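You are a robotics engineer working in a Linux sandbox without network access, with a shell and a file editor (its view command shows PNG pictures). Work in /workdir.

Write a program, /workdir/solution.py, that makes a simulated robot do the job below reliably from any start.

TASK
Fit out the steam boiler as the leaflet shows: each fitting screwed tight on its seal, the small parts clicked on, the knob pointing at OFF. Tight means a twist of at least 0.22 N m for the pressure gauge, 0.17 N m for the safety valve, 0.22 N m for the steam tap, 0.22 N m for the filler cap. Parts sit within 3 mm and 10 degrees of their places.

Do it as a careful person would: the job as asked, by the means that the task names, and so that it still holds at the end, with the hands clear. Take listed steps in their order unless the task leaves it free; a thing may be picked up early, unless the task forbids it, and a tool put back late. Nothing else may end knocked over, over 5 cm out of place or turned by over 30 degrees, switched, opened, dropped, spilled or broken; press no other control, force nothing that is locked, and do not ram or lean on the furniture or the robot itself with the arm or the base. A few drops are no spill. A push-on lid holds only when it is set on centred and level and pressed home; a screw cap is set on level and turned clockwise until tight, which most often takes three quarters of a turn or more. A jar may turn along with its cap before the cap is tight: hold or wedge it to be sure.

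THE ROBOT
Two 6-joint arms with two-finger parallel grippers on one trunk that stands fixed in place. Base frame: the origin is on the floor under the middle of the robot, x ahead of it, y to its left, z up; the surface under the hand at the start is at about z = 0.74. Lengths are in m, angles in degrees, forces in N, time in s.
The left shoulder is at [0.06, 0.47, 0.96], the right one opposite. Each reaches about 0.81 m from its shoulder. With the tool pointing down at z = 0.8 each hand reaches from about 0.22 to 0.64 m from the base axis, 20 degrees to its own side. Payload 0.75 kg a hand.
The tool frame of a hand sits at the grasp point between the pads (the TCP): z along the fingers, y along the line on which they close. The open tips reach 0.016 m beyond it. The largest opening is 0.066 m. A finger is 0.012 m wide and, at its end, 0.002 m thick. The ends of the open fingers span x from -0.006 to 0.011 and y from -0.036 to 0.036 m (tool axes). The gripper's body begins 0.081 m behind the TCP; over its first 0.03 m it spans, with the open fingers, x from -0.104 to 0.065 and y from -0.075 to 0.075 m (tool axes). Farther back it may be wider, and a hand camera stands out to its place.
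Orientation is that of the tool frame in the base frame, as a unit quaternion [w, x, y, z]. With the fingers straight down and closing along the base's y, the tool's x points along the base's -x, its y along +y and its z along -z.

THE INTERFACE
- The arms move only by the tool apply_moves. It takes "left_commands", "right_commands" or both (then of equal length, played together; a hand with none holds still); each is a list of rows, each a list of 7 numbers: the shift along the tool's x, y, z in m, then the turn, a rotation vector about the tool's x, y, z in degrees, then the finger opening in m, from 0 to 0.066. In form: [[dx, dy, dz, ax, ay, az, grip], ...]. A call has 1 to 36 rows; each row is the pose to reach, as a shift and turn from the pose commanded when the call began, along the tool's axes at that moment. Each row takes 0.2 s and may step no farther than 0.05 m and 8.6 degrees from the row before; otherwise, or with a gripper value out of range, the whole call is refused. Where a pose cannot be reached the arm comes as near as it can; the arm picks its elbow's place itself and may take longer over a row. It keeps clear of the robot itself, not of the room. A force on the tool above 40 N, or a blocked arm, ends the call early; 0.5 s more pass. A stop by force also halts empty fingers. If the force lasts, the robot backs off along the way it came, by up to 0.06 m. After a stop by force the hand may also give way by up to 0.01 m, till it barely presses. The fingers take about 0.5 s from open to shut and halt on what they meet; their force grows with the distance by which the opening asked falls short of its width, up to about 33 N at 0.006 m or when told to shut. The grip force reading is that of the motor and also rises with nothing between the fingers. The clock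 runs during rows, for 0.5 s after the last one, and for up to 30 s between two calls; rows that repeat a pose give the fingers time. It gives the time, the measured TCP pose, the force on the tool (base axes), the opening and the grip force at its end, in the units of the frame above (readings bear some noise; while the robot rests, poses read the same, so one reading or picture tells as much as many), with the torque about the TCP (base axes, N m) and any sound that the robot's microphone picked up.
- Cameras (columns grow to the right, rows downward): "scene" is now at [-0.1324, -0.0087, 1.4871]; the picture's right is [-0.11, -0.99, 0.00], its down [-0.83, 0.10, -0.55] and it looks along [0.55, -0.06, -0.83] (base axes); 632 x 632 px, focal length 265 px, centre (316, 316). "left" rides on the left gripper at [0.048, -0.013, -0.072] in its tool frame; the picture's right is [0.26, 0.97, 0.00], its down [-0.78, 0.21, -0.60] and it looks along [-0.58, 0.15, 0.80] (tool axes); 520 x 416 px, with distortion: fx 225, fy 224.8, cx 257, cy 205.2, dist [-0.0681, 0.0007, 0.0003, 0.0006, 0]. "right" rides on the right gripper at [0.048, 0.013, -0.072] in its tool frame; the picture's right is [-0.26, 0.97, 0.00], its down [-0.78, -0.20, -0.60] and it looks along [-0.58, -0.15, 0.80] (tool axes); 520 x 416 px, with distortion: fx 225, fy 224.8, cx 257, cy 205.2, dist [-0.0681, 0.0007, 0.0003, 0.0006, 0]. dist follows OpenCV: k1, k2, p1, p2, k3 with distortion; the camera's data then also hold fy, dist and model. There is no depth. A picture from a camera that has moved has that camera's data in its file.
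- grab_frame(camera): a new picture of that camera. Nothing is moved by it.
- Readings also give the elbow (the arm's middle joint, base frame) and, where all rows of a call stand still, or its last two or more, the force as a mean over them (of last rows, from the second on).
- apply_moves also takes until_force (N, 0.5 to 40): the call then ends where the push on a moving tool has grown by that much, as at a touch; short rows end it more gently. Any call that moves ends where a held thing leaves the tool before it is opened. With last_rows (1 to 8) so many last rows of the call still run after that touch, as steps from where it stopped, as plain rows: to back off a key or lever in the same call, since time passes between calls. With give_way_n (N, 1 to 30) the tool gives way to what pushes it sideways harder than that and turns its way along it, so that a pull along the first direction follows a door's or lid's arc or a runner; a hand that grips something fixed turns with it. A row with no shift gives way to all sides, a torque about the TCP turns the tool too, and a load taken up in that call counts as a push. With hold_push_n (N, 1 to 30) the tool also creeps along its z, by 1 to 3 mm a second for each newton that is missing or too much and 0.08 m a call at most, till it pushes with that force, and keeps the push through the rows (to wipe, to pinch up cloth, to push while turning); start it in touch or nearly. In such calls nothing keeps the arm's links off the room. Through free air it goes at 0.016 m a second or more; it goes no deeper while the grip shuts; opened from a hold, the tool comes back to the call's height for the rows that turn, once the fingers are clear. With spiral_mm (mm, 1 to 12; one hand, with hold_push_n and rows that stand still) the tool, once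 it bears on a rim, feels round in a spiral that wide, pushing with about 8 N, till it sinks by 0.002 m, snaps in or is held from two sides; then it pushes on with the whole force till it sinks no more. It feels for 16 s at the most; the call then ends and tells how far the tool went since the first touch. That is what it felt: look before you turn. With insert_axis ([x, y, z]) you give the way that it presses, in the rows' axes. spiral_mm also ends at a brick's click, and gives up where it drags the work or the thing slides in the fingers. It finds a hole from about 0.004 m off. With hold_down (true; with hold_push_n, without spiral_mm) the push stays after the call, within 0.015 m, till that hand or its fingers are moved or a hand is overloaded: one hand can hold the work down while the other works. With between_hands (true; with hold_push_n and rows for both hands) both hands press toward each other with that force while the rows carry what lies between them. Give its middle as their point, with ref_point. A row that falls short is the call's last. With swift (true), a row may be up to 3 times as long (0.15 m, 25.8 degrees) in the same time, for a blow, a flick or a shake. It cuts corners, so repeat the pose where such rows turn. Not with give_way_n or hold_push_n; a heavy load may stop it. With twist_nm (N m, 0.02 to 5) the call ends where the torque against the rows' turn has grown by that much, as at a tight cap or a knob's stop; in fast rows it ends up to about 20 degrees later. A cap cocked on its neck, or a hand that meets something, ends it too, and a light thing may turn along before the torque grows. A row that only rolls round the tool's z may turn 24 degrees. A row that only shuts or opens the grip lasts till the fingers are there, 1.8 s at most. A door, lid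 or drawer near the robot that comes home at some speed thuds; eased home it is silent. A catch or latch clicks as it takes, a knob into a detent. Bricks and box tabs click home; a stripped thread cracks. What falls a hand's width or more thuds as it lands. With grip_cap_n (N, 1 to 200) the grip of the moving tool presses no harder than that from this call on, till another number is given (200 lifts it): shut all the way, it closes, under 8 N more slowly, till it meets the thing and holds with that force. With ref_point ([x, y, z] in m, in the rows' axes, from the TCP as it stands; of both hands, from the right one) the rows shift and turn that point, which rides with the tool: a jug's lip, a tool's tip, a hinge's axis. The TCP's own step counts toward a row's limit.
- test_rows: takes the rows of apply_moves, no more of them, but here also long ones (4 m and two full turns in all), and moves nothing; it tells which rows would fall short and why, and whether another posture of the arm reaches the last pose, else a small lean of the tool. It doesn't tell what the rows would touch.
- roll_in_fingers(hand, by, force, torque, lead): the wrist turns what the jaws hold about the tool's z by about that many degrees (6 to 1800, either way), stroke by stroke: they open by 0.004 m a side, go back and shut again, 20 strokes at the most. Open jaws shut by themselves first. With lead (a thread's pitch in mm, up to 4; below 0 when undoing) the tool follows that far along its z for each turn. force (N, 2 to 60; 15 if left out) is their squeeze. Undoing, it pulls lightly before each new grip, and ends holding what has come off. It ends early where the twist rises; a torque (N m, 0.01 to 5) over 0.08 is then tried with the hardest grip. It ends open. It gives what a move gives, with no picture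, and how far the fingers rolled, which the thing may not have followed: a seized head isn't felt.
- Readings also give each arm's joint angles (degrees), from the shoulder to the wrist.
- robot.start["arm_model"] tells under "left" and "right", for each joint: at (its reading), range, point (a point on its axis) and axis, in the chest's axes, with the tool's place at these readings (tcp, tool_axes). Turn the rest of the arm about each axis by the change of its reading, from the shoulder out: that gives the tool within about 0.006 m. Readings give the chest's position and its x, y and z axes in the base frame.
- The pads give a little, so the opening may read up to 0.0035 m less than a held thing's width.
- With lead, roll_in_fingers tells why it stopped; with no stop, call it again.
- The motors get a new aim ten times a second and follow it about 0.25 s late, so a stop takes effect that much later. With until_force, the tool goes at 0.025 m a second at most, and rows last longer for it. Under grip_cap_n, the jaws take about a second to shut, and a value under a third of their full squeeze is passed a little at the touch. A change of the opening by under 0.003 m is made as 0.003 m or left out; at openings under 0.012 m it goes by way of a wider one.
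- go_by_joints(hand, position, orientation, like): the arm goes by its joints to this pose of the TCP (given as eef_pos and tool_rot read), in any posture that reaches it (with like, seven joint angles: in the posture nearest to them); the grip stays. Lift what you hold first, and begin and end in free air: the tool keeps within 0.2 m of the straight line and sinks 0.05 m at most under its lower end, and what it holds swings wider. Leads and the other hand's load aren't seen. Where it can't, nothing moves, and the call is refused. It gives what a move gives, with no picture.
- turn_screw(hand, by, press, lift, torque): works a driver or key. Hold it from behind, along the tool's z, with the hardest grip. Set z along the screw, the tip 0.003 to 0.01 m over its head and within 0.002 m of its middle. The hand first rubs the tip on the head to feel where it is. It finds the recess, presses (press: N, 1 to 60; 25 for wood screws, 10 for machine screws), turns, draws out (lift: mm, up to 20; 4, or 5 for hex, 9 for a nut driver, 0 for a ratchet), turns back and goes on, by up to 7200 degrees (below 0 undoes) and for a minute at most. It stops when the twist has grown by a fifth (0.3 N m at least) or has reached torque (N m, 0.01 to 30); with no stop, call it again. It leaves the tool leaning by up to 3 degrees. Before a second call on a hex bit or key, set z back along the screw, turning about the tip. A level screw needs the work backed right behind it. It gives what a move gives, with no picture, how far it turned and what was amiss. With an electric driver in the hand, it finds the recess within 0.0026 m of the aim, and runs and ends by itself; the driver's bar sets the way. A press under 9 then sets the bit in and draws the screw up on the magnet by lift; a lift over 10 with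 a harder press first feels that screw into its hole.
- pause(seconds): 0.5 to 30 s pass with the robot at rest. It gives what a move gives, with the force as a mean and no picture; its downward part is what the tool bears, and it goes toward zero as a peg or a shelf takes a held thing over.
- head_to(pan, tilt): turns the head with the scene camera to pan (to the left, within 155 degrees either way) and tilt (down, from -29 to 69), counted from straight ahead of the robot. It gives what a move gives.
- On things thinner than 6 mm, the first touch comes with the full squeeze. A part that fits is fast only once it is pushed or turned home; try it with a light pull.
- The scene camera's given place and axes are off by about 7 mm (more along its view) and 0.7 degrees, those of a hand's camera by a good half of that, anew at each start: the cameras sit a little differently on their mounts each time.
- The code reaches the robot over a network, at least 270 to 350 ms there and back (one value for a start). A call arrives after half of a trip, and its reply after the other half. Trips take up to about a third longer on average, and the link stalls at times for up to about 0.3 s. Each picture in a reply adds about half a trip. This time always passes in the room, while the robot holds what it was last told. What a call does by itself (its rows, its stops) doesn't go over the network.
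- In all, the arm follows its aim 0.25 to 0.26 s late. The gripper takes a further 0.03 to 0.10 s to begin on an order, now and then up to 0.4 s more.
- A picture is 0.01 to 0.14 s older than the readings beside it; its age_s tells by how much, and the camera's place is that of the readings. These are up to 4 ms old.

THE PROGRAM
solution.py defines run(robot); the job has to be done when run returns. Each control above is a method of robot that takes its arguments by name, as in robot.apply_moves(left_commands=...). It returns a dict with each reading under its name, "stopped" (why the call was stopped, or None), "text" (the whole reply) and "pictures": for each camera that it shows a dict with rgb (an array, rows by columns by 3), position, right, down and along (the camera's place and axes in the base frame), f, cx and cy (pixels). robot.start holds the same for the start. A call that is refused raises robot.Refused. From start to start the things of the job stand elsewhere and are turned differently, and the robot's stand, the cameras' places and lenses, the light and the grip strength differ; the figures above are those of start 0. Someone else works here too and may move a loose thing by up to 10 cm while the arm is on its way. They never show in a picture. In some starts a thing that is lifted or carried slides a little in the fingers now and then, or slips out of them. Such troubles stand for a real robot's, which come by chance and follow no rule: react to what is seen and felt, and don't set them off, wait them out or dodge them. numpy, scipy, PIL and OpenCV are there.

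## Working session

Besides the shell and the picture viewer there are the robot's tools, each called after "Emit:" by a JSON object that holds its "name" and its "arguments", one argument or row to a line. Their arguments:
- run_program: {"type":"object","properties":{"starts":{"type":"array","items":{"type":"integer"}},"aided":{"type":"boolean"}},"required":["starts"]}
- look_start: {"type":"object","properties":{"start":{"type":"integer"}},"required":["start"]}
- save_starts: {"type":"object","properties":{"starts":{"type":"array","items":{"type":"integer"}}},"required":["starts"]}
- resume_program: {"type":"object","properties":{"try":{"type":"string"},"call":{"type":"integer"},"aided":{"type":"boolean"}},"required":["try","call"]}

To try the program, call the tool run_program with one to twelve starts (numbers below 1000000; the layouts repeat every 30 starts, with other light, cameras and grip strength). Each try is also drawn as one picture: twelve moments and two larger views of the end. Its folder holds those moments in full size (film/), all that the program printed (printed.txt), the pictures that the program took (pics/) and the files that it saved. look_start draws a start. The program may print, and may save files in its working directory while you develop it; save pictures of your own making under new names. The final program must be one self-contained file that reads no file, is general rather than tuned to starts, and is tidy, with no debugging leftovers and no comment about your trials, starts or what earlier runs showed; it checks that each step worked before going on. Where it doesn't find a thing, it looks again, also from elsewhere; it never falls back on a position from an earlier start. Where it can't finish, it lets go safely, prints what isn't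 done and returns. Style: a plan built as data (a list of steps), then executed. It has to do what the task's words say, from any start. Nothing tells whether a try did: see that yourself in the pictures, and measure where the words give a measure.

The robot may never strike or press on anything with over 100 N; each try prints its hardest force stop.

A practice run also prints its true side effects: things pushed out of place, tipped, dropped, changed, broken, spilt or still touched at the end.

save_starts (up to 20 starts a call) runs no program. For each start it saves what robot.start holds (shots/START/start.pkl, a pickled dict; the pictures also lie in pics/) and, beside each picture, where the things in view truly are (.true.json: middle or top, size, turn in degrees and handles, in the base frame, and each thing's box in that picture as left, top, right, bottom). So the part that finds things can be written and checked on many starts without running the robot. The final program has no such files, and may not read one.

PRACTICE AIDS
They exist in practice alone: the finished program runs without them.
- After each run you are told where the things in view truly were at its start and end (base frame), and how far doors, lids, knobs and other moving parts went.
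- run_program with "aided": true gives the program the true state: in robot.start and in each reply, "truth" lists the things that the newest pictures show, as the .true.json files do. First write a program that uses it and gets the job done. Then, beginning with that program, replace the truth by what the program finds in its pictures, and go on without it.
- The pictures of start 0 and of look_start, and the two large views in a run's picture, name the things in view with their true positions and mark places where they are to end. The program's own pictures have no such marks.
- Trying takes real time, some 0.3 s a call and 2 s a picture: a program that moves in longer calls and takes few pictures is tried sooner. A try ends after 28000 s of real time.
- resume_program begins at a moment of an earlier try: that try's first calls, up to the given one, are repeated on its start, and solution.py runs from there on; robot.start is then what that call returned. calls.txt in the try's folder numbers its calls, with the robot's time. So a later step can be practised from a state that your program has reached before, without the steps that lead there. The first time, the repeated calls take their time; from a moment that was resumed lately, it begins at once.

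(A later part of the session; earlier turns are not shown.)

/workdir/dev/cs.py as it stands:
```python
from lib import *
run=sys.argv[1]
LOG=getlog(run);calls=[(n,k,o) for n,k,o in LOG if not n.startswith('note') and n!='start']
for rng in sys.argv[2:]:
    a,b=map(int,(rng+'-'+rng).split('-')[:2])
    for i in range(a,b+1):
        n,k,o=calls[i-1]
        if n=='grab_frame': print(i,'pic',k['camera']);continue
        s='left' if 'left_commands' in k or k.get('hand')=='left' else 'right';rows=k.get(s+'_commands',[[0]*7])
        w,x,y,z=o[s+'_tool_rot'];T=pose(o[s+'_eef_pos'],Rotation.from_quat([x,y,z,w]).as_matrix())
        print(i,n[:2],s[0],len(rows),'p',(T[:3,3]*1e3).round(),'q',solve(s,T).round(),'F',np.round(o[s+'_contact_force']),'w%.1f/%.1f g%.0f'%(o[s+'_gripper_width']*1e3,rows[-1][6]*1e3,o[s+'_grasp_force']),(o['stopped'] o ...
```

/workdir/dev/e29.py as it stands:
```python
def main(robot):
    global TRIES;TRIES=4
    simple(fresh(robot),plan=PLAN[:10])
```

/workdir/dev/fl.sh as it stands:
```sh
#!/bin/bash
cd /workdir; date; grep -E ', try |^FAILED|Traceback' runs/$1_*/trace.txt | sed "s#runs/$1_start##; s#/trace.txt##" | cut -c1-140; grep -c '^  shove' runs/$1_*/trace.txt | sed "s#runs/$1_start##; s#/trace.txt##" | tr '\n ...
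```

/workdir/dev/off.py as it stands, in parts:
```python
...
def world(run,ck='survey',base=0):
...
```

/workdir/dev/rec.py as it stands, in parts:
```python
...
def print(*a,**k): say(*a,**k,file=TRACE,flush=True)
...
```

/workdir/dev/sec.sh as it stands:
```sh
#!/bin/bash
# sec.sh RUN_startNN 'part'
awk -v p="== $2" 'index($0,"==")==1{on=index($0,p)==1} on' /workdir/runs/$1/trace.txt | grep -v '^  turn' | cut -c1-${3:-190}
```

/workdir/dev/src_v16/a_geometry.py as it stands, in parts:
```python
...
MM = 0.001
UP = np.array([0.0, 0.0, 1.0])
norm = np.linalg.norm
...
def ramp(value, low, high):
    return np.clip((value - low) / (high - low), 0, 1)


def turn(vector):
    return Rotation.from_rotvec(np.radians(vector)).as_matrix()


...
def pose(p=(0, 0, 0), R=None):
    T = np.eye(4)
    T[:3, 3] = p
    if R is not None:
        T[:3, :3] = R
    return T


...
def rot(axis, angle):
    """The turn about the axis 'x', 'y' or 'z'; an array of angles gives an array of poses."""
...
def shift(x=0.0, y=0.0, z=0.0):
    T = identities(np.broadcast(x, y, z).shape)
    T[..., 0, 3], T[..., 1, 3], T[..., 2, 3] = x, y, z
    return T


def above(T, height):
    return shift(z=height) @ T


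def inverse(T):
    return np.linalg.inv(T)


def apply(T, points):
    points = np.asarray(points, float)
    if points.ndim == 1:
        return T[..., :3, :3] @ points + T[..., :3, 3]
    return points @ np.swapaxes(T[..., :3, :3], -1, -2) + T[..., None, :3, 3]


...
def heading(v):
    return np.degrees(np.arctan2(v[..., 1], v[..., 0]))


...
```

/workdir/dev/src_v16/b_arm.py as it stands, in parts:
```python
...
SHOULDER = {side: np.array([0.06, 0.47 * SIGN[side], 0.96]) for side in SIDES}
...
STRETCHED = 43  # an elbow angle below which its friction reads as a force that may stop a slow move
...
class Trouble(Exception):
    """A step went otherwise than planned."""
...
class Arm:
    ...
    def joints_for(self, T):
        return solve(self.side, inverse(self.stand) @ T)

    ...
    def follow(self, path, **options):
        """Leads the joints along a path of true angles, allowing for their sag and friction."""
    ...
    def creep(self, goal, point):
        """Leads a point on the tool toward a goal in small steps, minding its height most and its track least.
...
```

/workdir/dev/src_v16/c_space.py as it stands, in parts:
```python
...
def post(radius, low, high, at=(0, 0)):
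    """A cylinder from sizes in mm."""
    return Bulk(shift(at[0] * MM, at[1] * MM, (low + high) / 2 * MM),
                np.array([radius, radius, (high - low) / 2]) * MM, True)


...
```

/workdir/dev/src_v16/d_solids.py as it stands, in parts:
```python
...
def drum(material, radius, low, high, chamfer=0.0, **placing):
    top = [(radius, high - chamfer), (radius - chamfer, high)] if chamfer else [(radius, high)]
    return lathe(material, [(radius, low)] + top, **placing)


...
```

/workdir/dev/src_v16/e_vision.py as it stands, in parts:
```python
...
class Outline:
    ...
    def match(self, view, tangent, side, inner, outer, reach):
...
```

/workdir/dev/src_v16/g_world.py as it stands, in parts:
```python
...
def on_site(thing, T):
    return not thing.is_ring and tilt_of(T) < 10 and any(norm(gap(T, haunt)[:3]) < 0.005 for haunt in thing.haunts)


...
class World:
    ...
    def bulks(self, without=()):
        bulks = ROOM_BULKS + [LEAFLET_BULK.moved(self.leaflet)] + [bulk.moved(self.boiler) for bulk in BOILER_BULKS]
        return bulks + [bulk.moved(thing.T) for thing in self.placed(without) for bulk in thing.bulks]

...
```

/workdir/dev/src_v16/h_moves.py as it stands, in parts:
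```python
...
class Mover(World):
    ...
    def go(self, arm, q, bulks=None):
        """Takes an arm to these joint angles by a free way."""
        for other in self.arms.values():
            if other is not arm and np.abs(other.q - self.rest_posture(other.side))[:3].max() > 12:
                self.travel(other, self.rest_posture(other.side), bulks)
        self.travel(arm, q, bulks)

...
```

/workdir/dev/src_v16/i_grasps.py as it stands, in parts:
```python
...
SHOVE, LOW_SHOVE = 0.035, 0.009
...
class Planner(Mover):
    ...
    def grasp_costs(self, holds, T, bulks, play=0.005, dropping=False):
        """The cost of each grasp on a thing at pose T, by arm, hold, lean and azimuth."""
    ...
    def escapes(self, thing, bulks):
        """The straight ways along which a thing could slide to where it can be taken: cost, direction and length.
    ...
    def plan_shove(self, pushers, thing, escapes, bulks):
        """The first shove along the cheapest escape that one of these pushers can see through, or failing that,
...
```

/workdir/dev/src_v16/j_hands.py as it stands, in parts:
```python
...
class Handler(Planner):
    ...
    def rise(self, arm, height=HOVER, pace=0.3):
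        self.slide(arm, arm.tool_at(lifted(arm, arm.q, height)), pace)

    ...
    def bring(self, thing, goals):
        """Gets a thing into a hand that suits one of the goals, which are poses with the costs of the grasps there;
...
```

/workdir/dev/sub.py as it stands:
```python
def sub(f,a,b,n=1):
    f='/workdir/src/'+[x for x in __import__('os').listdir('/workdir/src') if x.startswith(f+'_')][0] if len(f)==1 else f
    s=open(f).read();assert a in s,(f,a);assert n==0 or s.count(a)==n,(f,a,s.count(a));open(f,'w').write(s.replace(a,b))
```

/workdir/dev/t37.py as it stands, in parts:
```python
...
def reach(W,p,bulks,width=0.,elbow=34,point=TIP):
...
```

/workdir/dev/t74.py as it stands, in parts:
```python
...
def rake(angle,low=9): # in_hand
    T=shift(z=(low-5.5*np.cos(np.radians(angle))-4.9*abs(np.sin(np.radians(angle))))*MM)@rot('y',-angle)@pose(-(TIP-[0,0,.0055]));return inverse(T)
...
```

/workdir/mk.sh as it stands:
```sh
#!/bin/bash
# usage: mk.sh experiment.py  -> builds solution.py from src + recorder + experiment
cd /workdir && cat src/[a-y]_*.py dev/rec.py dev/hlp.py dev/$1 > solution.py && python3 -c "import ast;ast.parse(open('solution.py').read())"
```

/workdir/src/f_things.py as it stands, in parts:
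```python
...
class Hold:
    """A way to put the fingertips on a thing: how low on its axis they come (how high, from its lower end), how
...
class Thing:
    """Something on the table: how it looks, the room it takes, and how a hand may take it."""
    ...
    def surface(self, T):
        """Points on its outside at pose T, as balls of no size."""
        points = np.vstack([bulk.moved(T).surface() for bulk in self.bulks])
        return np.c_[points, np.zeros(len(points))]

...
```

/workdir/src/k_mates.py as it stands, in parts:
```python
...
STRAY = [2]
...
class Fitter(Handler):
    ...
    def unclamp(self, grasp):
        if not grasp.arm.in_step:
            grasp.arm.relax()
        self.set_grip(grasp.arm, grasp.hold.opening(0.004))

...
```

```bash
cd /workdir/dev; cat > /tmp/ed.py <<'E'
from sub import sub
sub('k','''        """The grasp from which the longest easy turn can be made, and that turn. A stretched arm strays from its
        arc, so it counts as less easy, as do grasps like those that have slipped."""
        costs = self.grasp_costs([hold], thing.T, self.bulks([thing]))
        for side, arm in enumerate(self.arms.values()):
            costs[side] += STRAY[0] * ramp(arm.joints_for(thing.T @ hold.tools)[..., 2], 58, 40)
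        for side, _, lean, _ in thing.slips:
            costs[side, :, max(lean - 1, 0):lean + 2] += 0.5
        worst, options = np.where(hold.fits, costs, np.inf), []
''','''        """The grasp from which the longest easy turn can be made, and that turn. Grasps like those that have
        slipped count as less easy."""
        q = np.array([[arm.joints_for(thing.T @ hold.tools)] for arm in self.arms.values()])
        costs = self.grasp_costs([hold], thing.T, self.bulks([thing])) + ramp(q[..., 2], STRETCHED + 7, STRETCHED - 3)
        for side, _, lean, _ in thing.slips:
            costs[side, :, max(lean - 1, 0):lean + 2] += 0.5
        worst, options = np.where(hold.fits, costs, np.inf), []
        costs[np.abs(q - np.roll(q, -1, -2)).max(-1) > 90] = np.inf  # a joint would pass its end on the way here
''')
sub('k','STRAY = [2]\n','')
sub('k','''        stopped = 'torque' in grasp.arm.stop
        self.unclamp(grasp)
        return angle, stopped
''','''        stop = grasp.arm.stop
        self.unclamp(grasp)
        if 'left the tool' in stop:
            thing.slips.append(grasp.index)
            raise Trouble(f'the fingers slipped off the {thing.name}')
        return angle, 'torque' in stop
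''')
E
python - < /tmp/ed.py; cd ..; sed -n '/ready red lens t127/,/== ready strainer/p' runs/100_start203/trace.txt | sed -n 14,30p | cut -c1-160; dev/sec.sh 100_start203 'red lens' 160 | head -30; grep -n "hook(Mover,'find')" -A5 dev/rec.py; cd dev; python cs.py 100_start203 56-80 | cut -c1-150;  python cs.py 100_start203 121-131 | cut -c1-150
```

```text
ck ready_red_lens 131
== ready blue stopper t290 c131
 take safety valve c133 right hold 2 lean 55 [0.445, -0.355, 0.753] y-78.0 t89
  held c148 w27.4 g33 [0.56, 0.47] [-0.  -0.1  0.1  6.3  5.6 -8.4] [0.441, -0.355, 0.79] y-31.0 t89
  shove blue stopper c148 t328 [667. -98. 750.] tilt 91 [0.668, -0.114, 0.75] y-18.0 t91 4.8 right rake way -60 h16
   aim lost c150 relax [ 0.   0.3 -2.7 -0.1  1.4  0. ]
  sink c163 n9 [ 3.1 -0.7  9.6  2.7 -0.2] w27.4 F22 [0.668, -0.114, 0.75] y-18.0 t91 
   aim lost c166 travel [ 0.   0.4  3.7 -0.  -1.8 -0.4]
  shove blue stopper c173 t373 [ 666. -108.  750.] tilt 92 [0.668, -0.114, 0.75] y-18.0 t91 4.3 right rake way -90 h15
  sink c191 n9 [ 1.3  0.1 17.4  1.7 -0.6] w27.4 F9 [0.668, -0.114, 0.75] y-18.0 t91 
  shove blue stopper c205 t429 [ 665. -111.  750.] tilt 92 [0.668, -0.114, 0.75] y-18.0 t91 4.4 right rake way -90 h15
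  sink c222 n12 [-0.1 -1.3  0.3  1.6 -0.1] w27.4 F29 [0.668, -0.114, 0.75] y-18.0 t91 
   creep c230 [ 4. -7. -3.] [1, 2, 2, 2, 1, 1, 1, -3] F5
   creep c235 [-0.  1. -5.] [-6, -6, -10, -3, -5] F18
  shove blue stopper c254 t510 [ 655. -140.  751.] tilt 92 [0.658, -0.144, 0.75] y-6.0 t91 3.6 right rake way -120 h12
  sink c265 n5 [-3.8 -1.3 -1.3 -0.  -1. ] w26.9 F11 [0.658, -0.144, 0.75] y-6.0 t91 
   creep c271 [ 7. -2. -4.] [1, 0, -1, 0, -3, -4] F6
== red lens t3222 c1685
  push c1703 n6 left -6.2 click 0 l lean 30 [ 0.1 -0.6] [0.674, 0.139, 0.748] y9.0 t0
red lens, try 1: the red lens is not on its site
 take red lens c1715 left hold 0 lean 22 [0.674, 0.139, 0.748] y9.0 t0
red lens, try 2: the fingers missed the red lens
 take red lens c1735 right hold 0 lean 45 [0.674, 0.139, 0.748] y9.0 t0
red lens, try 3: the red lens is not where it was
  shove red lens c1772 t3403 [670. 142. 748.] tilt 0 [0.674, 0.139, 0.748] y9.0 t0 5.2 left tips way 30 h14
  sink c1786 n6 [ 5.2  4.2 29.  -4.2  2.1] w0.0 F17 [0.674, 0.139, 0.748] y9.0 t0 
   aim lost c1791 travel [ 3.4 -0.7  0.5  1.3 -1.8  0.2]
  shove red lens c1799 t3452 [671. 140. 748.] tilt 0 [0.674, 0.139, 0.748] y9.0 t0 4.9 left tips way 30 h14
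  sink c1820 n13 [ 3.7  1.2 21.1 -8.8  5.3] w0.0 F15 [0.674, 0.139, 0.748] y9.0 t0 
   aim lost c1827 travel [ 3.3 -0.5  0.   0.6 -2.3  1.3]
red lens, try 4: no free way for the left arm
!! 1830 stopped in row 7 (left hand): the force on the tool passed its limit at 40 N (the readings
  push c1860 n4 left -4.0 click 0 l lean 30 [0.1 1.6] [0.674, 0.139, 0.748] y9.0 t0
red lens, try 5: the red lens is not on its site
  shove red lens c1872 t3567 [521.  42. 848.] tilt 0 [0.674, 0.139, 0.748] y9.0 t0 1.7 left tips way -150 h114
  sink c1886 n9 [ 0.1 -0.5 -1.1 -0.8  0.1] w0.0 F10 [0.674, 0.139, 0.748] y9.0 t0 
   creep c1892 [ 3. -2.  4.] [-2, -2, -3, -3, -2, 4] F32
 take red lens c1909 left hold 0 lean 45 [0.674, 0.139, 0.748] y9.0 t0
red lens, try 6: the fingers missed the red lens
 take red lens c1928 right hold 0 lean 38 [0.674, 0.139, 0.748] y9.0 t0
red lens, try 7: the fingers missed the red lens
  shove red lens c1953 t3725 [519.  40. 853.] tilt 0 [0.674, 0.139, 0.748] y9.0 t0 1.4 left tips way -150 h116
  sink c1969 n11 [-0.8  0.9 -4.6  0.7  0.9] w0.0 F20 [0.674, 0.139, 0.748] y9.0 t0 
   creep c1975 [ 2. -0. -3.] [-4, -4, -3, -3, -2, -3] F3
 take red lens c1991 left hold 0 lean 38 [0.674, 0.139, 0.748] y9.0 t0
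red lens, try 8: the red lens is not where it was
 take red lens c2005 left hold 0 lean 52 [0.674, 0.139, 0.748] y9.0 t0
56 pic right
57 ap r 17 p [ 304. -424. 1058.] q [ 12. -22. 112.  -2.  89.   4.] F [ 2. -0. -8.] w66.1/66.0 g0 
58 ap l 33 p [666. 153. 813.] q [-16.  66.  45. -63.  52.  -5.] F [-27.  10.   7.] w0.0/0.0 g26 
59 ap l 2 p [666. 152. 812.] q [-16.  66.  44. -63.  52.  -5.] F [-4.  0. -2.] w0.0/0.0 g26 
60 pic left
61 ap l 2 p [667. 154. 809.] q [-16.  66.  44. -62.  52.  -5.] F [13. -3. -3.] w0.0/0.0 g26 
62 ap l 2 p [667. 155. 804.] q [-16.  66.  45. -61.  51.  -5.] F [27. -4. -6.] w0.0/0.0 g26 
63 ap l 2 p [667. 156. 802.] q [-16.  66.  45. -59.  50.  -5.] F [-8.  8.  1.] w0.0/0.0 g26 
64 ap l 2 p [667. 156. 801.] q [-16.  66.  44. -58.  50.  -5.] F [-10.  10.   1.] w0.0/0.0 g26 
65 ap l 2 p [667. 156. 801.] q [-16.  66.  44. -57.  50.  -6.] F [-15.  14.   4.] w0.0/0.0 g25 
66 ap l 2 p [669. 156. 801.] q [-17.  66.  44. -57.  50.  -5.] F [15.  8.  1.] w0.0/0.0 g26 
67 ap l 2 p [669. 155. 800.] q [-17.  66.  44. -58.  50.  -5.] F [10. 11.  6.] w0.0/0.0 g26 
68 ap l 2 p [669. 155. 799.] q [-16.  67.  44. -58.  50.  -5.] F [-27.  20.  12.] w0.0/0.0 g25 
69 ap l 2 p [670. 154. 799.] q [-16.  67.  44. -60.  50.  -5.] F [-4. 15. 10.] w0.0/0.0 g26 
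70 ap l 2 p [670. 154. 798.] q [-16.  67.  44. -60.  50.  -5.] F [ 8. 12.  6.] w0.0/0.0 g26 
71 ap l 2 p [669. 154. 798.] q [-16.  67.  44. -62.  50.  -5.] F [14. 11.  8.] w0.0/0.0 g26 
72 ap l 2 p [669. 153. 796.] q [-16.  68.  44. -63.  50.  -5.] F [-21.  21.  14.] w0.0/0.0 g26 
73 ap l 2 p [669. 153. 796.] q [-16.  68.  44. -64.  50.  -5.] F [10. 13. 10.] w0.0/0.0 g26 
74 ap l 2 p [668. 153. 793.] q [-16.  68.  44. -64.  50.  -6.] F [-21.  20.  15.] w0.0/0.0 g26 
75 ap l 2 p [669. 152. 793.] q [-16.  68.  44. -65.  50.  -5.] F [13. 13. 11.] w0.0/0.0 g26 
76 ap l 2 p [668. 152. 791.] q [-16.  69.  44. -66.  50.  -6.] F [-2. 18. 14.] w0.0/0.0 g25 
77 ap l 2 p [668. 152. 790.] q [-16.  69.  44. -67.  50.  -5.] F [ 7. 14. 11.] w0.0/0.0 g26 
78 ap l 2 p [667. 152. 787.] q [-16.  69.  45. -68.  50.  -5.] F [20. 10.  9.] w0.0/0.0 g26 
79 ap l 2 p [667. 152. 786.] q [-16.  69.  45. -69.  50.  -3.] F [32.  6.  5.] w0.0/0.0 g25 
80 ap l 2 p [667. 152. 786.] q [-16.  69.  45. -69.  50.  -3.] F [33.  6.  5.] w0.0/0.0 g26 
121 ap l 1 p [663. 156. 833.] q [-16.  63.  43. -54.  54.  11.] F [-26.   7.   4.] w65.8/66.0 g0 
122 ap l 12 p [661. 157. 858.] q [-16.  61.  43. -52.  57.   7.] F [-3.  0. -8.] w65.8/66.0 g0 
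123 go l 1 p [661. 157. 859.] q [-16.  61.  43. -52.  57.   7.] F [ 4. -0. -2.] w65.8/0.0 g0 
124 ap l 16 p [657. 155. 941.] q [-16.  55.  38. -48.  64.  -2.] F [-31.   9.  -1.] w65.8/66.0 g0 
125 go l 1 p [658. 154. 939.] q [-16.  56.  37. -48.  64.  -2.] F [26. -8.  2.] w65.8/0.0 g0 
126 ap l 17 p [497.  30. 943.] q [-45.  43.  49.  -2.  67.  44.] F [ 5. -4.  6.] w65.8/66.0 g0 
127 pic left
128 ap l 6 p [539.  30. 949.] q [-39.  38.  62. -19.  43.  74.] F [ 6. -4.  6.] w65.8/66.0 g0 
129 pic left
130 ap l 18 p [500.  24. 936.] q [-50.  39.  59.  19.  54. 144.] F [ 4. -5.  6.] w65.8/66.0 g0 
131 pic left
```

```bash
cd /workdir; cat > /tmp/st.py <<'E'
import glob,re,collections
R=collections.defaultdict(list)
for f in sorted(glob.glob('runs/09[2-9]_*/trace.txt')+glob.glob('runs/10*/trace.txt')):
    L=open(f).read().split('\n')
    for i,l in enumerate(L):
        m=re.match(r'  shove .* (\S+) (left|right) (tips|rake) way',l)
        if m:
            ok=False
            for k in L[i+1:i+9]:
                if k.startswith('  shove') or ', try' in k or k.startswith('=='): break
                if k.startswith('   creep'): ok=True;break
            c=float(m[1]);b=0 if c<2 else 2 if c<3 else 3 if c<4 else 4 if c<6 else 6 if c<9 else 9
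            R[m[3],b].append((ok,f[5:17]))
for k in sorted(R): print(k,sum(o for o,_ in R[k]),len(R[k]),collections.Counter(r for o,r in R[k] if not o))
E
python /tmp/st.py
```

```text
('rake', 0) 4 4 Counter()
('rake', 2) 18 18 Counter()
('rake', 3) 13 13 Counter()
('rake', 4) 13 15 Counter({'100_start203': 2})
('rake', 6) 6 6 Counter()
('rake', 9) 7 7 Counter()
('tips', 0) 9 9 Counter()
('tips', 2) 33 33 Counter()
('tips', 3) 26 27 Counter({'094_start186': 1})
('tips', 4) 5 9 Counter({'100_start203': 4})
```

```bash
cd /workdir/dev; python cs.py 100_start206 269-303 | sed 's/(right hand): the force on the tool passed its limit/STOP/; s/w27.*g3[0-9]//' | cut -c1-120; python cs.py 100_start206 427-450 | sed 's/(left hand): the force on the tool passed its limit/STOP/; s/w27.*g3[0-9]//' | cut -c1-120
```

```text
269 ap r 2 p [646. -30. 831.] q [37. 69. 26. -3. 43. 13.] F [-20. -16.   0.]  
270 ap r 2 p [646. -29. 826.] q [38. 69. 27. -3. 42. 14.] F [ 7.  5. -1.]  
271 ap r 2 p [645. -24. 830.] q [38. 70. 27. -3. 41. 14.] F [17. 12. -0.]  
272 ap r 2 p [642. -20. 830.] q [38. 69. 27. -3. 41. 13.] F [-18. -15.  -2.]  
273 ap r 2 p [640. -15. 834.] q [39. 69. 26. -3. 41. 14.] F [19. 15. -2.]  
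274 ap r 2 p [642. -13. 839.] q [39. 69. 26. -3. 41. 13.] F [10.  8. -6.]  
275 ap r 2 p [643. -13. 838.] q [39. 69. 26. -4. 40. 14.] F [16. 14. -0.]  in row 2 STOP 
276 ap r 2 p [644. -11. 848.] q [39. 69. 25. -3. 41. 13.] F [-12. -10.  -6.]  
277 ap r 2 p [644. -12. 843.] q [39. 69. 26. -3. 40. 13.] F [-1. -2. -8.]  
278 ap r 2 p [644. -13. 844.] q [39. 69. 26. -4. 40. 13.] F [-4. -5. -9.]  
279 ap r 2 p [646. -12. 849.] q [39. 69. 26. -4. 40. 13.] F [15. 13.  1.]  in row 2 STOP 
280 ap r 2 p [646. -11. 858.] q [39. 69. 24. -4. 41. 13.] F [-14. -12.  -4.]  
281 ap r 2 p [646. -11. 858.] q [39. 69. 24. -4. 41. 13.] F [ 9.  7. -5.]  
282 ap r 2 p [645. -11. 853.] q [39. 69. 24. -5. 41. 13.] F [29. 23. -7.]  
283 ap r 2 p [644. -11. 854.] q [39. 69. 24. -4. 42. 13.] F [-4. -3. -8.]  
284 ap r 2 p [644. -10. 858.] q [39. 69. 24. -5. 42. 13.] F [-2. -1. -9.]  
285 ap r 2 p [645.  -9. 865.] q [39. 68. 24. -5. 42. 13.] F [12.  9. -9.]  
286 go r 1 p [645. -10. 866.] q [39. 68. 24. -6. 42. 13.] F [ 7.  5. -2.]  
287 ap r 22 p [650. -35. 872.] q [ 37.  64.  30.  -2.  43. -20.] F [-26. -20.   1.]  in row 6 STOP 
288 ap r 33 p [650. -48. 857.] q [ 36.  64.  32.  -1.  43. -38.] F [-17. -13.  -0.]  in row 7 STOP 
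289 ap r 28 p [652. -53. 870.] q [ 35.  62.  33.   0.  44. -47.] F [-15. -11.   2.]  in row 5 STOP 
290 ap r 26 p [650. -57. 864.] q [ 35.  62.  35.   1.  43. -52.] F [-22. -16.  -2.]  in row 4 STOP 
291 ap r 25 p [649. -60. 866.] q [ 35.  61.  35.   1.  44. -57.] F [-28. -20.  -0.]  in row 4 STOP 
292 ap l 2 p [ 300.  423. 1060.] q [-12. -21. 112.   1.  90.   2.] F [-3.  0. -3.] w38.7/39.0 g0 
293 ap r 1 p [649. -60. 866.] q [ 35.  61.  35.   1.  44. -57.] F [-29. -20.  -1.]  
294 ap r 12 p [647. -62. 886.] q [ 35.  61.  31.   0.  50. -56.] F [ -1.  -2. -10.]  
295 go r 1 p [647. -62. 885.] q [ 35.  61.  31.   1.  50. -57.] F [-16. -10.  -6.]  
296 ap r 32 p [ 528. -305.  871.] q [  3.  26. 117. 102.  45.  -6.] F [ 15.   1. -11.]  
297 ap r 10 p [ 417. -433.  795.] q [ -8.  20. 147. 135.  37.  11.] F [  8.  -1. -16.]  
298 ap r 7 p [ 412. -432.  766.] q [ -8.  27. 146. 141.  42.   5.] F [-7.  2. 10.]  
299 ap r 2 p [ 415. -434.  763.] q [ -8.  29. 146. 143.  44.   4.] F [-5. -0. 10.]  
300 ap r 2 p [ 416. -432.  759.] q [ -8.  30. 146. 144.  47.   4.] F [-7.  0. 10.]  
301 ap r 2 p [ 418. -433.  759.] q [ -8.  31. 146. 145.  48.   4.] F [-1. -2.  6.]  in row 2 STOP 
302 ap r 1 p [ 418. -433.  759.] q [ -8.  31. 146. 145.  48.   4.] F [ 1. -2.  7.]  
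303 ap r 2 p [ 417. -433.  759.] q [ -8.  31. 146. 145.  48.   4.] F [-2.  0. -3.] w35.3/35.0 g0 
427 ap l 2 p [656.   7. 837.] q [-37.  70.  27.  -8.  32.   8.] F [-4.  1.  2.]  
428 ap l 2 p [659.   7. 842.] q [-37.  70.  27.  -8.  31.   8.] F [-31.  22.   3.]  
429 ap l 2 p [662.   6. 847.] q [-37.  70.  26.  -7.  31.   7.] F [-9.  6.  3.]  
430 ap l 2 p [663.   5. 851.] q [-37.  70.  27.  -8.  30.   7.] F [ 2. -2. -4.]  
431 ap l 2 p [662.   3. 852.] q [-37.  70.  26.  -9.  30.   7.] F [ 20. -14.  -5.]  
432 ap l 2 p [662.   3. 850.] q [-37.  70.  26.  -9.  30.   8.] F [-26.  18.   1.]  in row 2 STOP a
433 ap l 2 p [662.   4. 850.] q [-37.  70.  27.  -9.  30.   7.] F [ 16. -10.  -6.]  
434 ap l 2 p [663.   2. 852.] q [-37.  71.  26. -10.  29.   7.] F [-10.   6.  -7.]  
435 ap l 2 p [663.   2. 853.] q [-37.  70.  27. -10.  28.   8.] F [-1.  1. -1.]  in row 2 STOP a
436 ap l 2 p [663.   2. 849.] q [-37.  70.  27. -10.  28.   7.] F [ 4. -3. -8.]  
437 ap l 2 p [663.   3. 848.] q [-36.  70.  28. -11.  28.   8.] F [-7.  5. -1.]  in row 2 STOP a
438 ap l 2 p [664.   2. 850.] q [-36.  70.  28. -12.  27.   8.] F [ 28. -19.  -7.]  
439 ap l 2 p [665.   4. 850.] q [-36.  70.  28. -12.  27.   8.] F [ 24. -15.  -8.]  
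440 go l 1 p [664.   4. 847.] q [-36.  70.  28. -12.  27.   8.] F [ 23. -15.  -4.]  
441 ap l 18 p [661.  11. 844.] q [-36.  70.  28. -12.  31.   8.] F [-27.  18.   2.]  in row 3 STOP a
442 ap l 33 p [ 300.  418. 1052.] q [-13. -21. 113.   1.  89.   0.] F [14. -4.  4.]  
443 go r 1 p [ 299. -416. 1060.] q [ 12. -22. 112.   1.  90.   2.] F [-4. -1. -4.] w32.9/0.0 g0 
444 ap r 13 p [ 621. -166.  889.] q [22. 48. 52. 26. 58. 64.] F [-24. -10.  -0.] w65.7/66.0 g0 
445 pic right
446 go r 1 p [ 622. -166.  889.] q [22. 48. 52. 26. 58. 65.] F [22.  8. -0.] w65.7/0.0 g0 
447 ap r 9 p [ 614. -214.  872.] q [ 13.  48.  60.  45.  62. 100.] F [23.  6. -6.] w65.7/66.0 g0 
448 pic right
449 ap r 9 p [ 624. -186.  879.] q [19. 42. 72. 43. 39. 51.] F [24.  6. -5.] w65.7/66.0 g0 
450 pic right
```

```bash
cd /workdir/dev; cat > /tmp/ed.py <<'E'
from sub import sub
# on-site credit
sub('f','''        self.period = period ''','''        self.credit = 0.0             # what is added to the merit of a fit on its site
        self.period = period ''')
sub('f','''    return Thing(name, colour, [drum(colour, radius - 0.2, 0, 17, 1.5)], [post(radius, 0, 17)], (0, 90, 180),
                 holds=[Hold(6, 2 * radius, high=15)])
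''','''    thing = Thing(name, colour, [drum(colour, radius - 0.2, 0, 17, 1.5)], [post(radius, 0, 17)], (0, 90, 180),
                  holds=[Hold(6, 2 * radius, high=15)])
    thing.credit = -0.15  # its site is marked by a disc that looks like it
    return thing
''')
sub('g','credit = 0.1 * on_site(thing, T) -','credit = thing.credit * on_site(thing, T) -')
sub('k','''        arm, rest = self.bring(thing, goals)
''','''        arm, rest = self.bring(thing, goals)
        thing.credit = thing.credit or 0.1
''')
# balks
sub('f','self.T, self.fitted, self.jammed, self.clicked = None, False, False, False','self.T, self.fitted, self.jammed, self.clicked = None, False, False, False\n        self.balked = False                # whether fingertips have found too little room to shove it')
sub('j','''        arm.grip = 0
        self.go(arm, q + stiff''','''        arm.grip, thing.balked = 0, thing.balked or shove.cost > 3
        self.go(arm, q + stiff''')
sub('j','''            thing.T, thing.tried_at = pose(shove.way * (SHOVE - 0.01)) @ thing.T, []
        arm.creep(start + lift, end)
''','''            thing.T, thing.tried_at, thing.balked = pose(shove.way * (SHOVE - 0.01)) @ thing.T, [], False
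        arm.creep(start + lift, end)
        low = (start + lift - apply(arm.tool, end))[2]
        if low > 0.015:
            self.rise(arm, low, 0.12)
''')
sub('j','''            shove = self.plan_shove([pusher(arm, arm.held, arm.in_hand) for arm in self.arms.values()], thing, escapes, bulks)
''','''            pushers = [pusher(arm, arm.held, arm.in_hand) for arm in self.arms.values() if arm.held or not thing.balked]
            shove = self.plan_shove(pushers, thing, escapes, bulks)
''')
sub('j','''                raise Trouble(f'no hand can get at''','''                thing.balked = False
                raise Trouble(f'no hand can get at''')
sub('b','''        for _ in range(5):
            if self.follow(path, pace=pace):''','''        for _ in range(9):
            if self.follow(path, pace=pace):''')
sub('b','''self.lean, pace = np.zeros(6), min(pace, 0.5)''','''self.lean, pace = np.zeros(6), min(pace, 0.5 if path[-1, 2] < STRETCHED else 1)''')
sub('i','''        Those that lead close by something cost more."""
        points, found = thing.surface(above(thing.T, 3 * MM))[:, :3], []
''','''        Those that lead close by something cost more, and so do those on which it would stay, or roll, at the edge of
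        the arms' reach. From there, a short way that just brings it nearer counts too."""
        points, found, rolling = thing.surface(above(thing.T, 3 * MM))[:, :3], [], np.cross(UP, thing.T[:3, 2])
''')
sub('i','''                cost += 0.5 + 0.4 * ramp(room, 0.025, 0)
''','''                far = remoteness(thing.centre + (way + rolling * (rolling @ way)) * length)
                cost += 0.5 + 0.4 * ramp(room, 0.025, 0) + ramp(far, FAR, FAR + 0.04)
                if length < 0.03 and room > 0.02 and max(FAR, far + 0.008) < remoteness(thing.centre):
                    found.append((11 - 80 * (remoteness(thing.centre) - far), way, length))
''')
sub('i','''def pusher(arm, rake=None''','''def remoteness(point):
    return min(norm((point - shoulder)[:2]) for shoulder in SHOULDER.values())


def pusher(arm, rake=None''')
sub('i','PRYING = 0.036\n','PRYING = 0.036\nFAR = 0.715\n')
E
python - < /tmp/ed.py; cat > /tmp/t.py <<'E'
from off import *
W,V=world('100_start206')
th=W.things['steam tap'];rake=W.things['safety valve'];bulks=W.bulks([th,rake]);T0=th.T;c0=th.centre
for (x,y,turn) in [(c0[0],c0[1],0),(.640,-.013,-21),(.661,-.051,33),(.666,-.018,35),(.64,-.08,20),(.65,-.1,0)]:
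    th.T=shift(x,y)@rot('z',turn)@shift(-c0[0],-c0[1])@T0;t=time.time()
    es=W.escapes(th,bulks);print((x,y,turn),[(round(float(e[0]),1),round(heading(e[1])),round(float(e[2]),2)) for e in es],'%.0fs'%(time.time()-t))
    for arm in W.arms.values():
        for lean in (0,-1):
            s=W.plan_shove([pusher(arm,rake,inverse(rake.holds[-1].tools[lean,0]))],th,es,bulks)
            print('   ',arm.side,lean,'%.1f'%s.cost,s.pusher and round(heading(s.way)),'%.0fs'%(time.time()-t),end='')
    print()
E
python - < /tmp/t.py
```

```text
(np.float64(0.6297854063646893), np.float64(0.01057985135052069), 0) [(6.3, -90, 0.14), (6.5, 90, 0.18), (9.5, 90, 0.02), (9.8, -75, 0.14), (10.2, 75, 0.02)] 1s
    left 0 21.4 -75 3s    left -1 22.0 -75 5s    right 0 11.6 75 7s    right -1 11.2 90 9s
(0.64, -0.013, -21) [(6.2, 90, 0.18), (8.5, -75, 0.14), (9.7, 105, 0.02), (9.9, -105, 0.02), (10.2, -90, 0.02), (10.2, 90, 0.02), (13.5, -60, 0.16)] 1s
    left 0 11.6 -90 2s    left -1 11.9 -90 3s    right 0 11.8 90 4s    right -1 11.4 90 6s
(0.661, -0.051, 33) [(8.0, -150, 0.02), (8.1, -165, 0.02), (8.2, -135, 0.02), (8.3, 180, 0.02), (8.6, -120, 0.02), (8.7, 165, 0.02), (9.1, -105, 0.02), (9.3, 150, 0.02), (9.8, -90, 0.02), (10.0, 135, 0.02), (11.8, 90, 0.18)] 1s
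    left 0 inf None 1s    left -1 inf None 1s    right 0 10.6 150 2s    right -1 10.4 180 4s
(0.666, -0.018, 35) [(5.0, -105, 0.12), (7.6, 105, 0.16), (8.0, -150, 0.02), (8.1, -165, 0.02), (8.2, -135, 0.02), (8.3, 180, 0.02), (8.5, -120, 0.02), (8.8, 165, 0.02), (9.0, -105, 0.02), (9.4, 150, 0.02), (9.7, -90, 0.02), (10.1, 135, 0.02), (10.2, 90, 0.14)] 1s
    left 0 11.5 -90 1s    left -1 inf None 2s    right 0 inf None 4s    right -1 inf None 7s
(0.64, -0.08, 20) [(2.5, -105, 0.04), (3.3, -75, 0.06), (3.4, -90, 0.06)] 1s
    left 0 inf None 1s    left -1 inf None 1s    right 0 3.7 -105 1s    right -1 3.7 -105 1s
(0.65, -0.1, 0) [(1.4, -60, 0.02), (1.8, -75, 0.02), (1.8, -45, 0.02), (2.0, -120, 0.02), (2.1, -90, 0.02), (2.2, -105, 0.02), (2.5, -135, 0.06)] 1s
    left 0 inf None 1s    left -1 inf None 1s    right 0 2.7 -60 2s    right -1 2.4 -60 3s
```

```bash
cd /workdir; ./mk.sh e29.py
```

```text
(no output)
```

Emit:
{"name": "run_program", "arguments": {
  "starts": [206,56,203,53],
  "aided": true
}}

```text
start 206: the program ran to its end; ended at 1925 s after 879 calls; force stops 41, the hardest at 40 N; side effects: none; picture: runs/101_start206/film.png
truly, at the start (base frame, m): blue seal middle [0.518, 0.389, 0.764], turned -92.0 degrees; red seal middle [0.516, 0.319, 0.764], turned -92.0 degrees; green seal middle [0.593, 0.387, 0.764], turned -92.0 degrees; black seal middle [0.591, 0.317, 0.764], turned -92.0 degrees; strainer middle [0.32, 0.124, 0.759], turned 115.0 degrees; pressure gauge middle [0.561, -0.451, 0.762], turned 22.0 degrees; safety valve middle [0.328, -0.324, 0.753], turned 61.0 degrees; filler cap middle [0.55, -0.234, 0.773], turned -114.0 degrees; red handwheel middle [0.35, -0.123, 0.748], turned -180.0 degrees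; red lamp lens middle [0.376, 0.164, 0.748], turned 53.0 degrees; green lamp lens middle [0.398, 0.215, 0.748], turned -141.0 degrees; heat knob middle [0.397, -0.319, 0.75], turned -113.0 degrees; blue outlet stopper middle [0.345, -0.258, 0.75], turned -93.0 degrees; stopper stand middle [0.355, -0.205, 0.75], turned -90.0 degrees
truly, at the end (base frame, m): blue seal middle [0.518, 0.389, 0.764], turned -92.0 degrees; red seal middle [0.516, 0.319, 0.764], turned -92.0 degrees; green seal middle [0.593, 0.387, 0.764], turned -92.0 degrees; black seal middle [0.591, 0.317, 0.764], turned -92.0 degrees; strainer middle [0.32, 0.124, 0.759], turned 115.0 degrees; pressure gauge middle [0.561, -0.451, 0.762], turned 22.0 degrees; safety valve middle [0.394, 0.326, 0.752], turned 117.0 degrees; filler cap middle [0.55, -0.234, 0.773], turned -114.0 degrees; red handwheel middle [0.35, -0.123, 0.748], turned -180.0 degrees; red lamp lens middle [0.376, 0.164, 0.748], turned 53.0 degrees; green lamp lens middle [0.398, 0.215, 0.748], turned -141.0 degrees; heat knob middle [0.397, -0.319, 0.75], turned -113.0 degrees; blue outlet stopper middle [0.345, -0.258, 0.75], turned -93.0 degrees; stopper stand middle [0.355, -0.205, 0.75], turned -90.0 degrees; seal board middle [0.557, 0.353, 0.754], turned -92.0 degrees
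END t1925 cpu 426 c879 ready steam tap FAILED

start 56: the program ran to its end; ended at 2253 s after 1273 calls; force stops 92, the hardest at 50 N; side effects: none; picture: runs/101_start56/film.png
truly, at the start (base frame, m): blue seal middle [0.518, 0.389, 0.764], turned -92.0 degrees; red seal middle [0.516, 0.319, 0.764], turned -92.0 degrees; green seal middle [0.593, 0.387, 0.764], turned -92.0 degrees; black seal middle [0.591, 0.317, 0.764], turned -92.0 degrees; strainer middle [0.32, 0.124, 0.759], turned 115.0 degrees; pressure gauge middle [0.561, -0.451, 0.762], turned 22.0 degrees; safety valve middle [0.328, -0.324, 0.753], turned 61.0 degrees; filler cap middle [0.55, -0.234, 0.773], turned -114.0 degrees; red handwheel middle [0.35, -0.123, 0.748], turned -180.0 degrees; red lamp lens middle [0.376, 0.164, 0.748], turned 53.0 degrees; green lamp lens middle [0.398, 0.215, 0.748], turned -141.0 degrees; heat knob middle [0.397, -0.319, 0.75], turned -113.0 degrees; blue outlet stopper middle [0.345, -0.258, 0.75], turned -93.0 degrees; stopper stand middle [0.355, -0.205, 0.75], turned -90.0 degrees
truly, at the end (base frame, m): blue seal middle [0.518, 0.389, 0.764], turned -92.0 degrees; red seal middle [0.516, 0.319, 0.764], turned -92.0 degrees; green seal middle [0.593, 0.387, 0.764], turned -92.0 degrees; black seal middle [0.591, 0.317, 0.764], turned -92.0 degrees; strainer middle [0.32, 0.124, 0.759], turned 115.0 degrees; pressure gauge middle [0.561, -0.451, 0.762], turned 22.0 degrees; safety valve middle [0.464, -0.376, 0.753], turned 176.0 degrees; steam tap middle [0.429, -0.511, 0.751], turned -93.0 degrees; filler cap middle [0.365, -0.405, 0.763], turned 91.0 degrees; red handwheel middle [0.35, -0.123, 0.748],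 turned -180.0 degrees; red lamp lens middle [0.376, 0.164, 0.748], turned 53.0 degrees; green lamp lens middle [0.398, 0.215, 0.748], turned -141.0 degrees; heat knob middle [0.397, -0.319, 0.75], turned -113.0 degrees; blue outlet stopper middle [0.345, -0.258, 0.75], turned -93.0 degrees; stopper stand middle [0.355, -0.205, 0.75], turned -90.0 degrees; seal board middle [0.557, 0.353, 0.754], turned -92.0 degrees
END t2253 cpu 205 c1273 ready steam tap +3

start 203: the program ran to its end; ended at 984 s after 533 calls; force stops 2, the hardest at 40 N; side effects: none; picture: runs/101_start203/film.png
truly, at the start (base frame, m): red seal middle [0.523, 0.296, 0.764], turned -76.0 degrees; green seal middle [0.578, 0.382, 0.764], turned -76.0 degrees; black seal middle [0.595, 0.314, 0.764], turned -76.0 degrees; strainer middle [0.388, 0.13, 0.759], turned 174.0 degrees; pressure gauge middle [0.392, -0.002, 0.762], turned -112.0 degrees; safety valve middle [0.445, -0.355, 0.753], turned -78.0 degrees; steam tap middle [0.679, -0.391, 0.756], turned -178.0 degrees; filler cap middle [0.412, -0.114, 0.763], turned 31.0 degrees; red handwheel middle [0.491, -0.185, 0.748], turned -103.0 degrees; green lamp lens middle [0.606, 0.198, 0.748], turned 128.0 degrees; heat knob middle [0.365, -0.331, 0.75], turned -26.0 degrees; stopper stand middle [0.405, -0.205, 0.75], turned -90.0 degrees; seal board middle [0.553, 0.34, 0.754], turned -76.0 degrees
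truly, at the end (base frame, m): green seal middle [0.578, 0.382, 0.764], turned -76.0 degrees; black seal middle [0.595, 0.314, 0.764], turned -76.0 degrees; strainer middle [0.388, 0.13, 0.759], turned 174.0 degrees; pressure gauge middle [0.392, -0.002, 0.762], turned -112.0 degrees; safety valve middle [0.443, -0.37, 0.753], turned 94.0 degrees; steam tap middle [0.442, -0.473, 0.756], turned 91.0 degrees; filler cap middle [0.412, -0.114, 0.763], turned 31.0 degrees; red handwheel middle [0.491, -0.185, 0.748], turned -103.0 degrees; red lamp lens middle [0.404, 0.369, 0.748], turned 109.0 degrees; heat knob middle [0.365, -0.331, 0.75], turned -26.0 degrees; blue outlet stopper middle [0.451, -0.299, 0.75], turned 65.0 degrees; stopper stand middle [0.405, -0.205, 0.75], turned -90.0 degrees; seal board middle [0.553, 0.34, 0.754], turned -76.0 degrees; fitting board middle [0.589, -0.327, 0.75], turned -96.0 degrees
END t984 cpu 103 c533 ready steam tap +0; ready red lens +0; ready blue stopper +0

start 53: the program ran to its end; ended at 1289 s after 582 calls; force stops 2, the hardest at 40 N; side effects: boiler safety on the floor; picture: runs/101_start53/film.png
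truly, at the start (base frame, m): blue seal middle [0.505, 0.364, 0.764], turned -76.0 degrees; red seal middle [0.523, 0.296, 0.764], turned -76.0 degrees; green seal middle [0.578, 0.382, 0.764], turned -76.0 degrees; black seal middle [0.595, 0.315, 0.764], turned -76.0 degrees; strainer middle [0.388, 0.13, 0.759], turned 174.0 degrees; pressure gauge middle [0.392, -0.002, 0.762], turned -112.0 degrees; safety valve middle [0.445, -0.355, 0.753], turned -78.0 degrees; steam tap middle [0.679, -0.391, 0.756], turned -178.0 degrees; filler cap middle [0.412, -0.114, 0.763], turned 31.0 degrees; red handwheel middle [0.491, -0.185, 0.748], turned -103.0 degrees; green lamp lens middle [0.606, 0.199, 0.748], turned 128.0 degrees; heat knob middle [0.365, -0.331, 0.75], turned -26.0 degrees; stopper stand middle [0.405, -0.205, 0.75], turned -90.0 degrees; fitting board middle [0.589, -0.327, 0.75], turned -96.0 degrees
truly, at the end (base frame, m): blue seal middle [0.505, 0.364, 0.764], turned -76.0 degrees; red seal middle [0.523, 0.296, 0.764], turned -76.0 degrees; green seal middle [0.578, 0.382, 0.764], turned -76.0 degrees; black seal middle [0.595, 0.315, 0.764], turned -76.0 degrees; strainer middle [0.388, 0.13, 0.759], turned 174.0 degrees; pressure gauge middle [0.392, -0.002, 0.762], turned -112.0 degrees; steam tap middle [0.423, -0.427, 0.756], turned 179.0 degrees; filler cap middle [0.412, -0.114, 0.763], turned 31.0 degrees; red handwheel middle [0.491, -0.185, 0.748], turned -103.0 degrees; red lamp lens middle [0.405, 0.358, 0.748], turned 126.0 degrees; green lamp lens middle [0.606, 0.199, 0.748], turned 128.0 degrees; heat knob middle [0.365, -0.331, 0.75], turned -26.0 degrees; blue outlet stopper middle [0.648, -0.165, 0.75], turned -11.0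 degrees; stopper stand middle [0.405, -0.205, 0.75], turned -90.0 degrees; seal board middle [0.553, 0.34, 0.754], turned -76.0 degrees; fitting board middle [0.589, -0.327, 0.75], turned -96.0 degrees
END t1289 cpu 192 c582 ready steam tap +0; ready red lens +3; ready blue stopper +1
```

```bash
cd /workdir; dev/fl.sh 101; echo; for s in 206 56; do echo "#### $s"; grep -E '^  shove|, try |^ take' runs/101_start$s/trace.txt | sed 's/steam tap//; s/safety valve/valve/' | cut -c1-125 | head -70; done
```

```text
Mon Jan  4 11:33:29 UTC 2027
206:steam tap, try 1: the safety valve is not where it was
206:steam tap, try 2: the right arm was stopped: out of reach
206:steam tap, try 3: the left arm was stopped: out of reach
206:steam tap, try 4: no hand can get at the steam tap
206:FAILED ready steam tap
53:red lens, try 1: the left arm was stopped: stopped in row 2 (left hand): the force on the tool passed its limit at 40 N (the readings are
53:red lens, try 2: the left arm was stopped: stopped in row 28 (left hand): the held thing left the tool; the commanded pose is now the mea
53:red lens, try 3: no free way for the left arm
53:blue stopper, try 1: the right arm was stopped: stopped in row 2 (right hand): the force on the tool passed its limit at 40 N (the readin
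56:steam tap, try 1: the right arm was stopped: out of reach
56:steam tap, try 2: the left arm was stopped: stopped in row 3 (left hand): the force on the tool passed its limit at 40 N (the readings ar
56:steam tap, try 3: no hand can get at the steam tap
203:7 206:6 53:5 56:19 
#### 206
 take valve c57 right hold 2 lean 46 [0.328, -0.324, 0.753] y61.0 t89
, try 1: the valve is not where it was
 take valve c79 right hold 2 lean 47 [0.328, -0.324, 0.753] y61.0 t89
  shove  c98 t269 [635.  -2. 751.] tilt 95 [0.636, 0.003, 0.751] y-16.0 t95 10.8 right rake way 90 h16
  shove  c155 t368 [636.   8. 751.] tilt 96 [0.638, 0.012, 0.751] y-14.0 t95 11.6 right rake way 75 h19
 take valve c225 right hold 2 lean 46 [0.455, -0.401, 0.753] y143.0 t90
  shove  c235 t525 [638.  13. 751.] tilt 95 [0.64, 0.017, 0.751] y-14.0 t95 11.9 right rake way 75 h19
  shove  c286 t614 [647.  31. 753.] tilt 95 [0.648, 0.036, 0.751] y-29.0 t95 12.9 right rake way 75 h18
, try 2: the right arm was stopped: out of reach
 take valve c345 right hold 0 lean 8 [0.457, -0.411, 0.753] y109.0 t90
 take valve c370 left hold 0 lean 1 [0.334, 0.003, 0.752] y-89.0 t90
 take valve c400 left hold 2 lean 44 [0.395, 0.327, 0.752] y117.0 t90
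  shove  c418 t869 [648.  37. 751.] tilt 95 [0.649, 0.037, 0.751] y-31.0 t95 7.9 left rake way 90 h20
, try 3: the left arm was stopped: out of reach
 take valve c476 left hold 2 lean 46 [0.389, 0.337, 0.753] y129.0 t90
  shove  c488 t1014 [646.  34. 751.] tilt 95 [0.649, 0.037, 0.751] y-32.0 t95 21.7 left rake way -90 h14
 take valve c552 left hold 2 lean 46 [0.394, 0.325, 0.753] y117.0 t90
 take valve c576 left hold 2 lean 46 [0.394, 0.327, 0.752] y115.0 t90
 take valve c600 left hold 2 lean 46 [0.393, 0.328, 0.752] y118.0 t90
 take valve c623 left hold 2 lean 46 [0.394, 0.327, 0.753] y117.0 t90
 take valve c646 left hold 2 lean 46 [0.394, 0.326, 0.753] y118.0 t90
 take valve c671 left hold 2 lean 46 [0.394, 0.327, 0.753] y118.0 t90
 take valve c695 left hold 2 lean 46 [0.394, 0.327, 0.753] y116.0 t90
 take valve c725 left hold 2 lean 46 [0.393, 0.327, 0.753] y114.0 t90
 take valve c750 left hold 2 lean 46 [0.393, 0.327, 0.752] y118.0 t90
 take valve c776 left hold 2 lean 46 [0.394, 0.326, 0.753] y117.0 t90
 take valve c799 left hold 2 lean 46 [0.394, 0.326, 0.753] y115.0 t90
 take valve c824 left hold 2 lean 46 [0.393, 0.328, 0.753] y118.0 t90
 take valve c849 left hold 2 lean 46 [0.394, 0.327, 0.752] y116.0 t90
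, try 4: no hand can get at the steam tap
#### 56
 take valve c57 right hold 2 lean 45 [0.328, -0.324, 0.753] y61.0 t89
  shove  c68 t206 [637.  -0. 751.] tilt 95 [0.636, 0.003, 0.751] y-16.0 t95 11.4 right rake way 75 h19
  shove  c128 t299 [643.  14. 751.] tilt 95 [0.641, 0.017, 0.751] y-18.0 t95 13.1 right rake way 75 h18
  shove  c164 t362 [642.  13. 751.] tilt 95 [0.641, 0.017, 0.751] y-18.0 t95 12.6 right rake way 75 h18
  shove  c223 t466 [642.  14. 751.] tilt 96 [0.641, 0.017, 0.751] y-18.0 t95 11.6 right rake way 75 h18
  shove  c276 t552 [648.  28. 751.] tilt 95 [0.646, 0.032, 0.751] y-21.0 t95 13.4 right rake way 75 h18
  shove  c306 t608 [648.  29. 751.] tilt 95 [0.646, 0.032, 0.751] y-21.0 t95 13.4 right rake way 75 h18
, try 1: the right arm was stopped: out of reach
 take valve c370 right hold 0 lean 2 [0.442, -0.4, 0.752] y4.0 t90
 take valve c392 left hold 0 lean 0 [0.331, 0.002, 0.752] y95.0 t90
 take valve c422 left hold 2 lean 45 [0.391, 0.328, 0.752] y115.0 t90
  shove  c434 t850 [648.  34. 751.] tilt 96 [0.647, 0.035, 0.751] y-22.0 t95 21.2 left rake way -90 h14
  shove  c489 t929 [650.  19. 751.] tilt 95 [0.648, 0.022, 0.751] y-8.0 t95 18.7 left rake way -90 h20
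  shove  c543 t1012 [648.   8. 751.] tilt 95 [0.647, 0.01, 0.751] y-11.0 t95 17.3 left rake way -90 h21
  shove  c596 t1103 [646.  -9. 750.] tilt 95 [0.645, -0.006, 0.751] y-5.0 t95 10.8 left rake way -105 h22
  shove  c628 t1160 [645.  -6. 750.] tilt 96 [0.645, -0.006, 0.751] y-5.0 t95 10.6 left rake way -105 h23
  shove  c675 t1236 [645. -32. 750.] tilt 95 [0.644, -0.026, 0.751] y-4.0 t95 11.3 left rake way -90 h26
, try 2: the left arm was stopped: stopped in row 3 (left hand): the force on the tool passed its limit at 40 N (the readings
 take valve c759 left hold 0 lean 4 [0.39, 0.326, 0.753] y-131.0 t89
 take valve c787 right hold 2 lean 54 [0.343, 0.006, 0.752] y150.0 t90
  shove  c800 t1472 [649. -50. 751.] tilt 95 [0.648, -0.048, 0.751] y10.0 t95 6.1 right rake way -90 h23
  shove  c847 t1547 [645. -69. 751.] tilt 94 [0.644, -0.066, 0.751] y20.0 t95 4.7 right rake way -90 h21
  shove  c895 t1626 [638. -74. 750.] tilt 95 [0.638, -0.073, 0.751] y39.0 t95 4.8 right rake way -60 h23
 take filler cap c952 right hold 0 lean 0 [0.55, -0.234, 0.773] y-114.0 t0
, try 3: no hand can get at the steam tap
 take valve c997 right hold 2 lean 54 [0.453, -0.399, 0.752] y169.0 t90
  shove  c1009 t1824 [650. -98. 751.] tilt 97 [0.649, -0.097, 0.751] y35.0 t95 3.7 right rake way -120 h13
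  shove  c1056 t1893 [ 641. -107.  750.] tilt 95 [0.638, -0.111, 0.751] y18.0 t95 3.1 right rake way -105 h19
  shove  c1105 t1969 [ 635. -113.  751.] tilt 95 [0.635, -0.113, 0.751] y27.0 t95 2.7 right rake way -135 h15
  shove  c1147 t2039 [ 619. -129.  751.] tilt 95 [0.619, -0.127, 0.751] y13.0 t95 2.4 right rake way -90 h22
 take  c1212 right hold 0 lean 40 [0.617, -0.15, 0.751] y10.0 t95
 take  c1244 right hold 0 lean 67 [0.43, -0.501, 0.768] y19.0 t0
```

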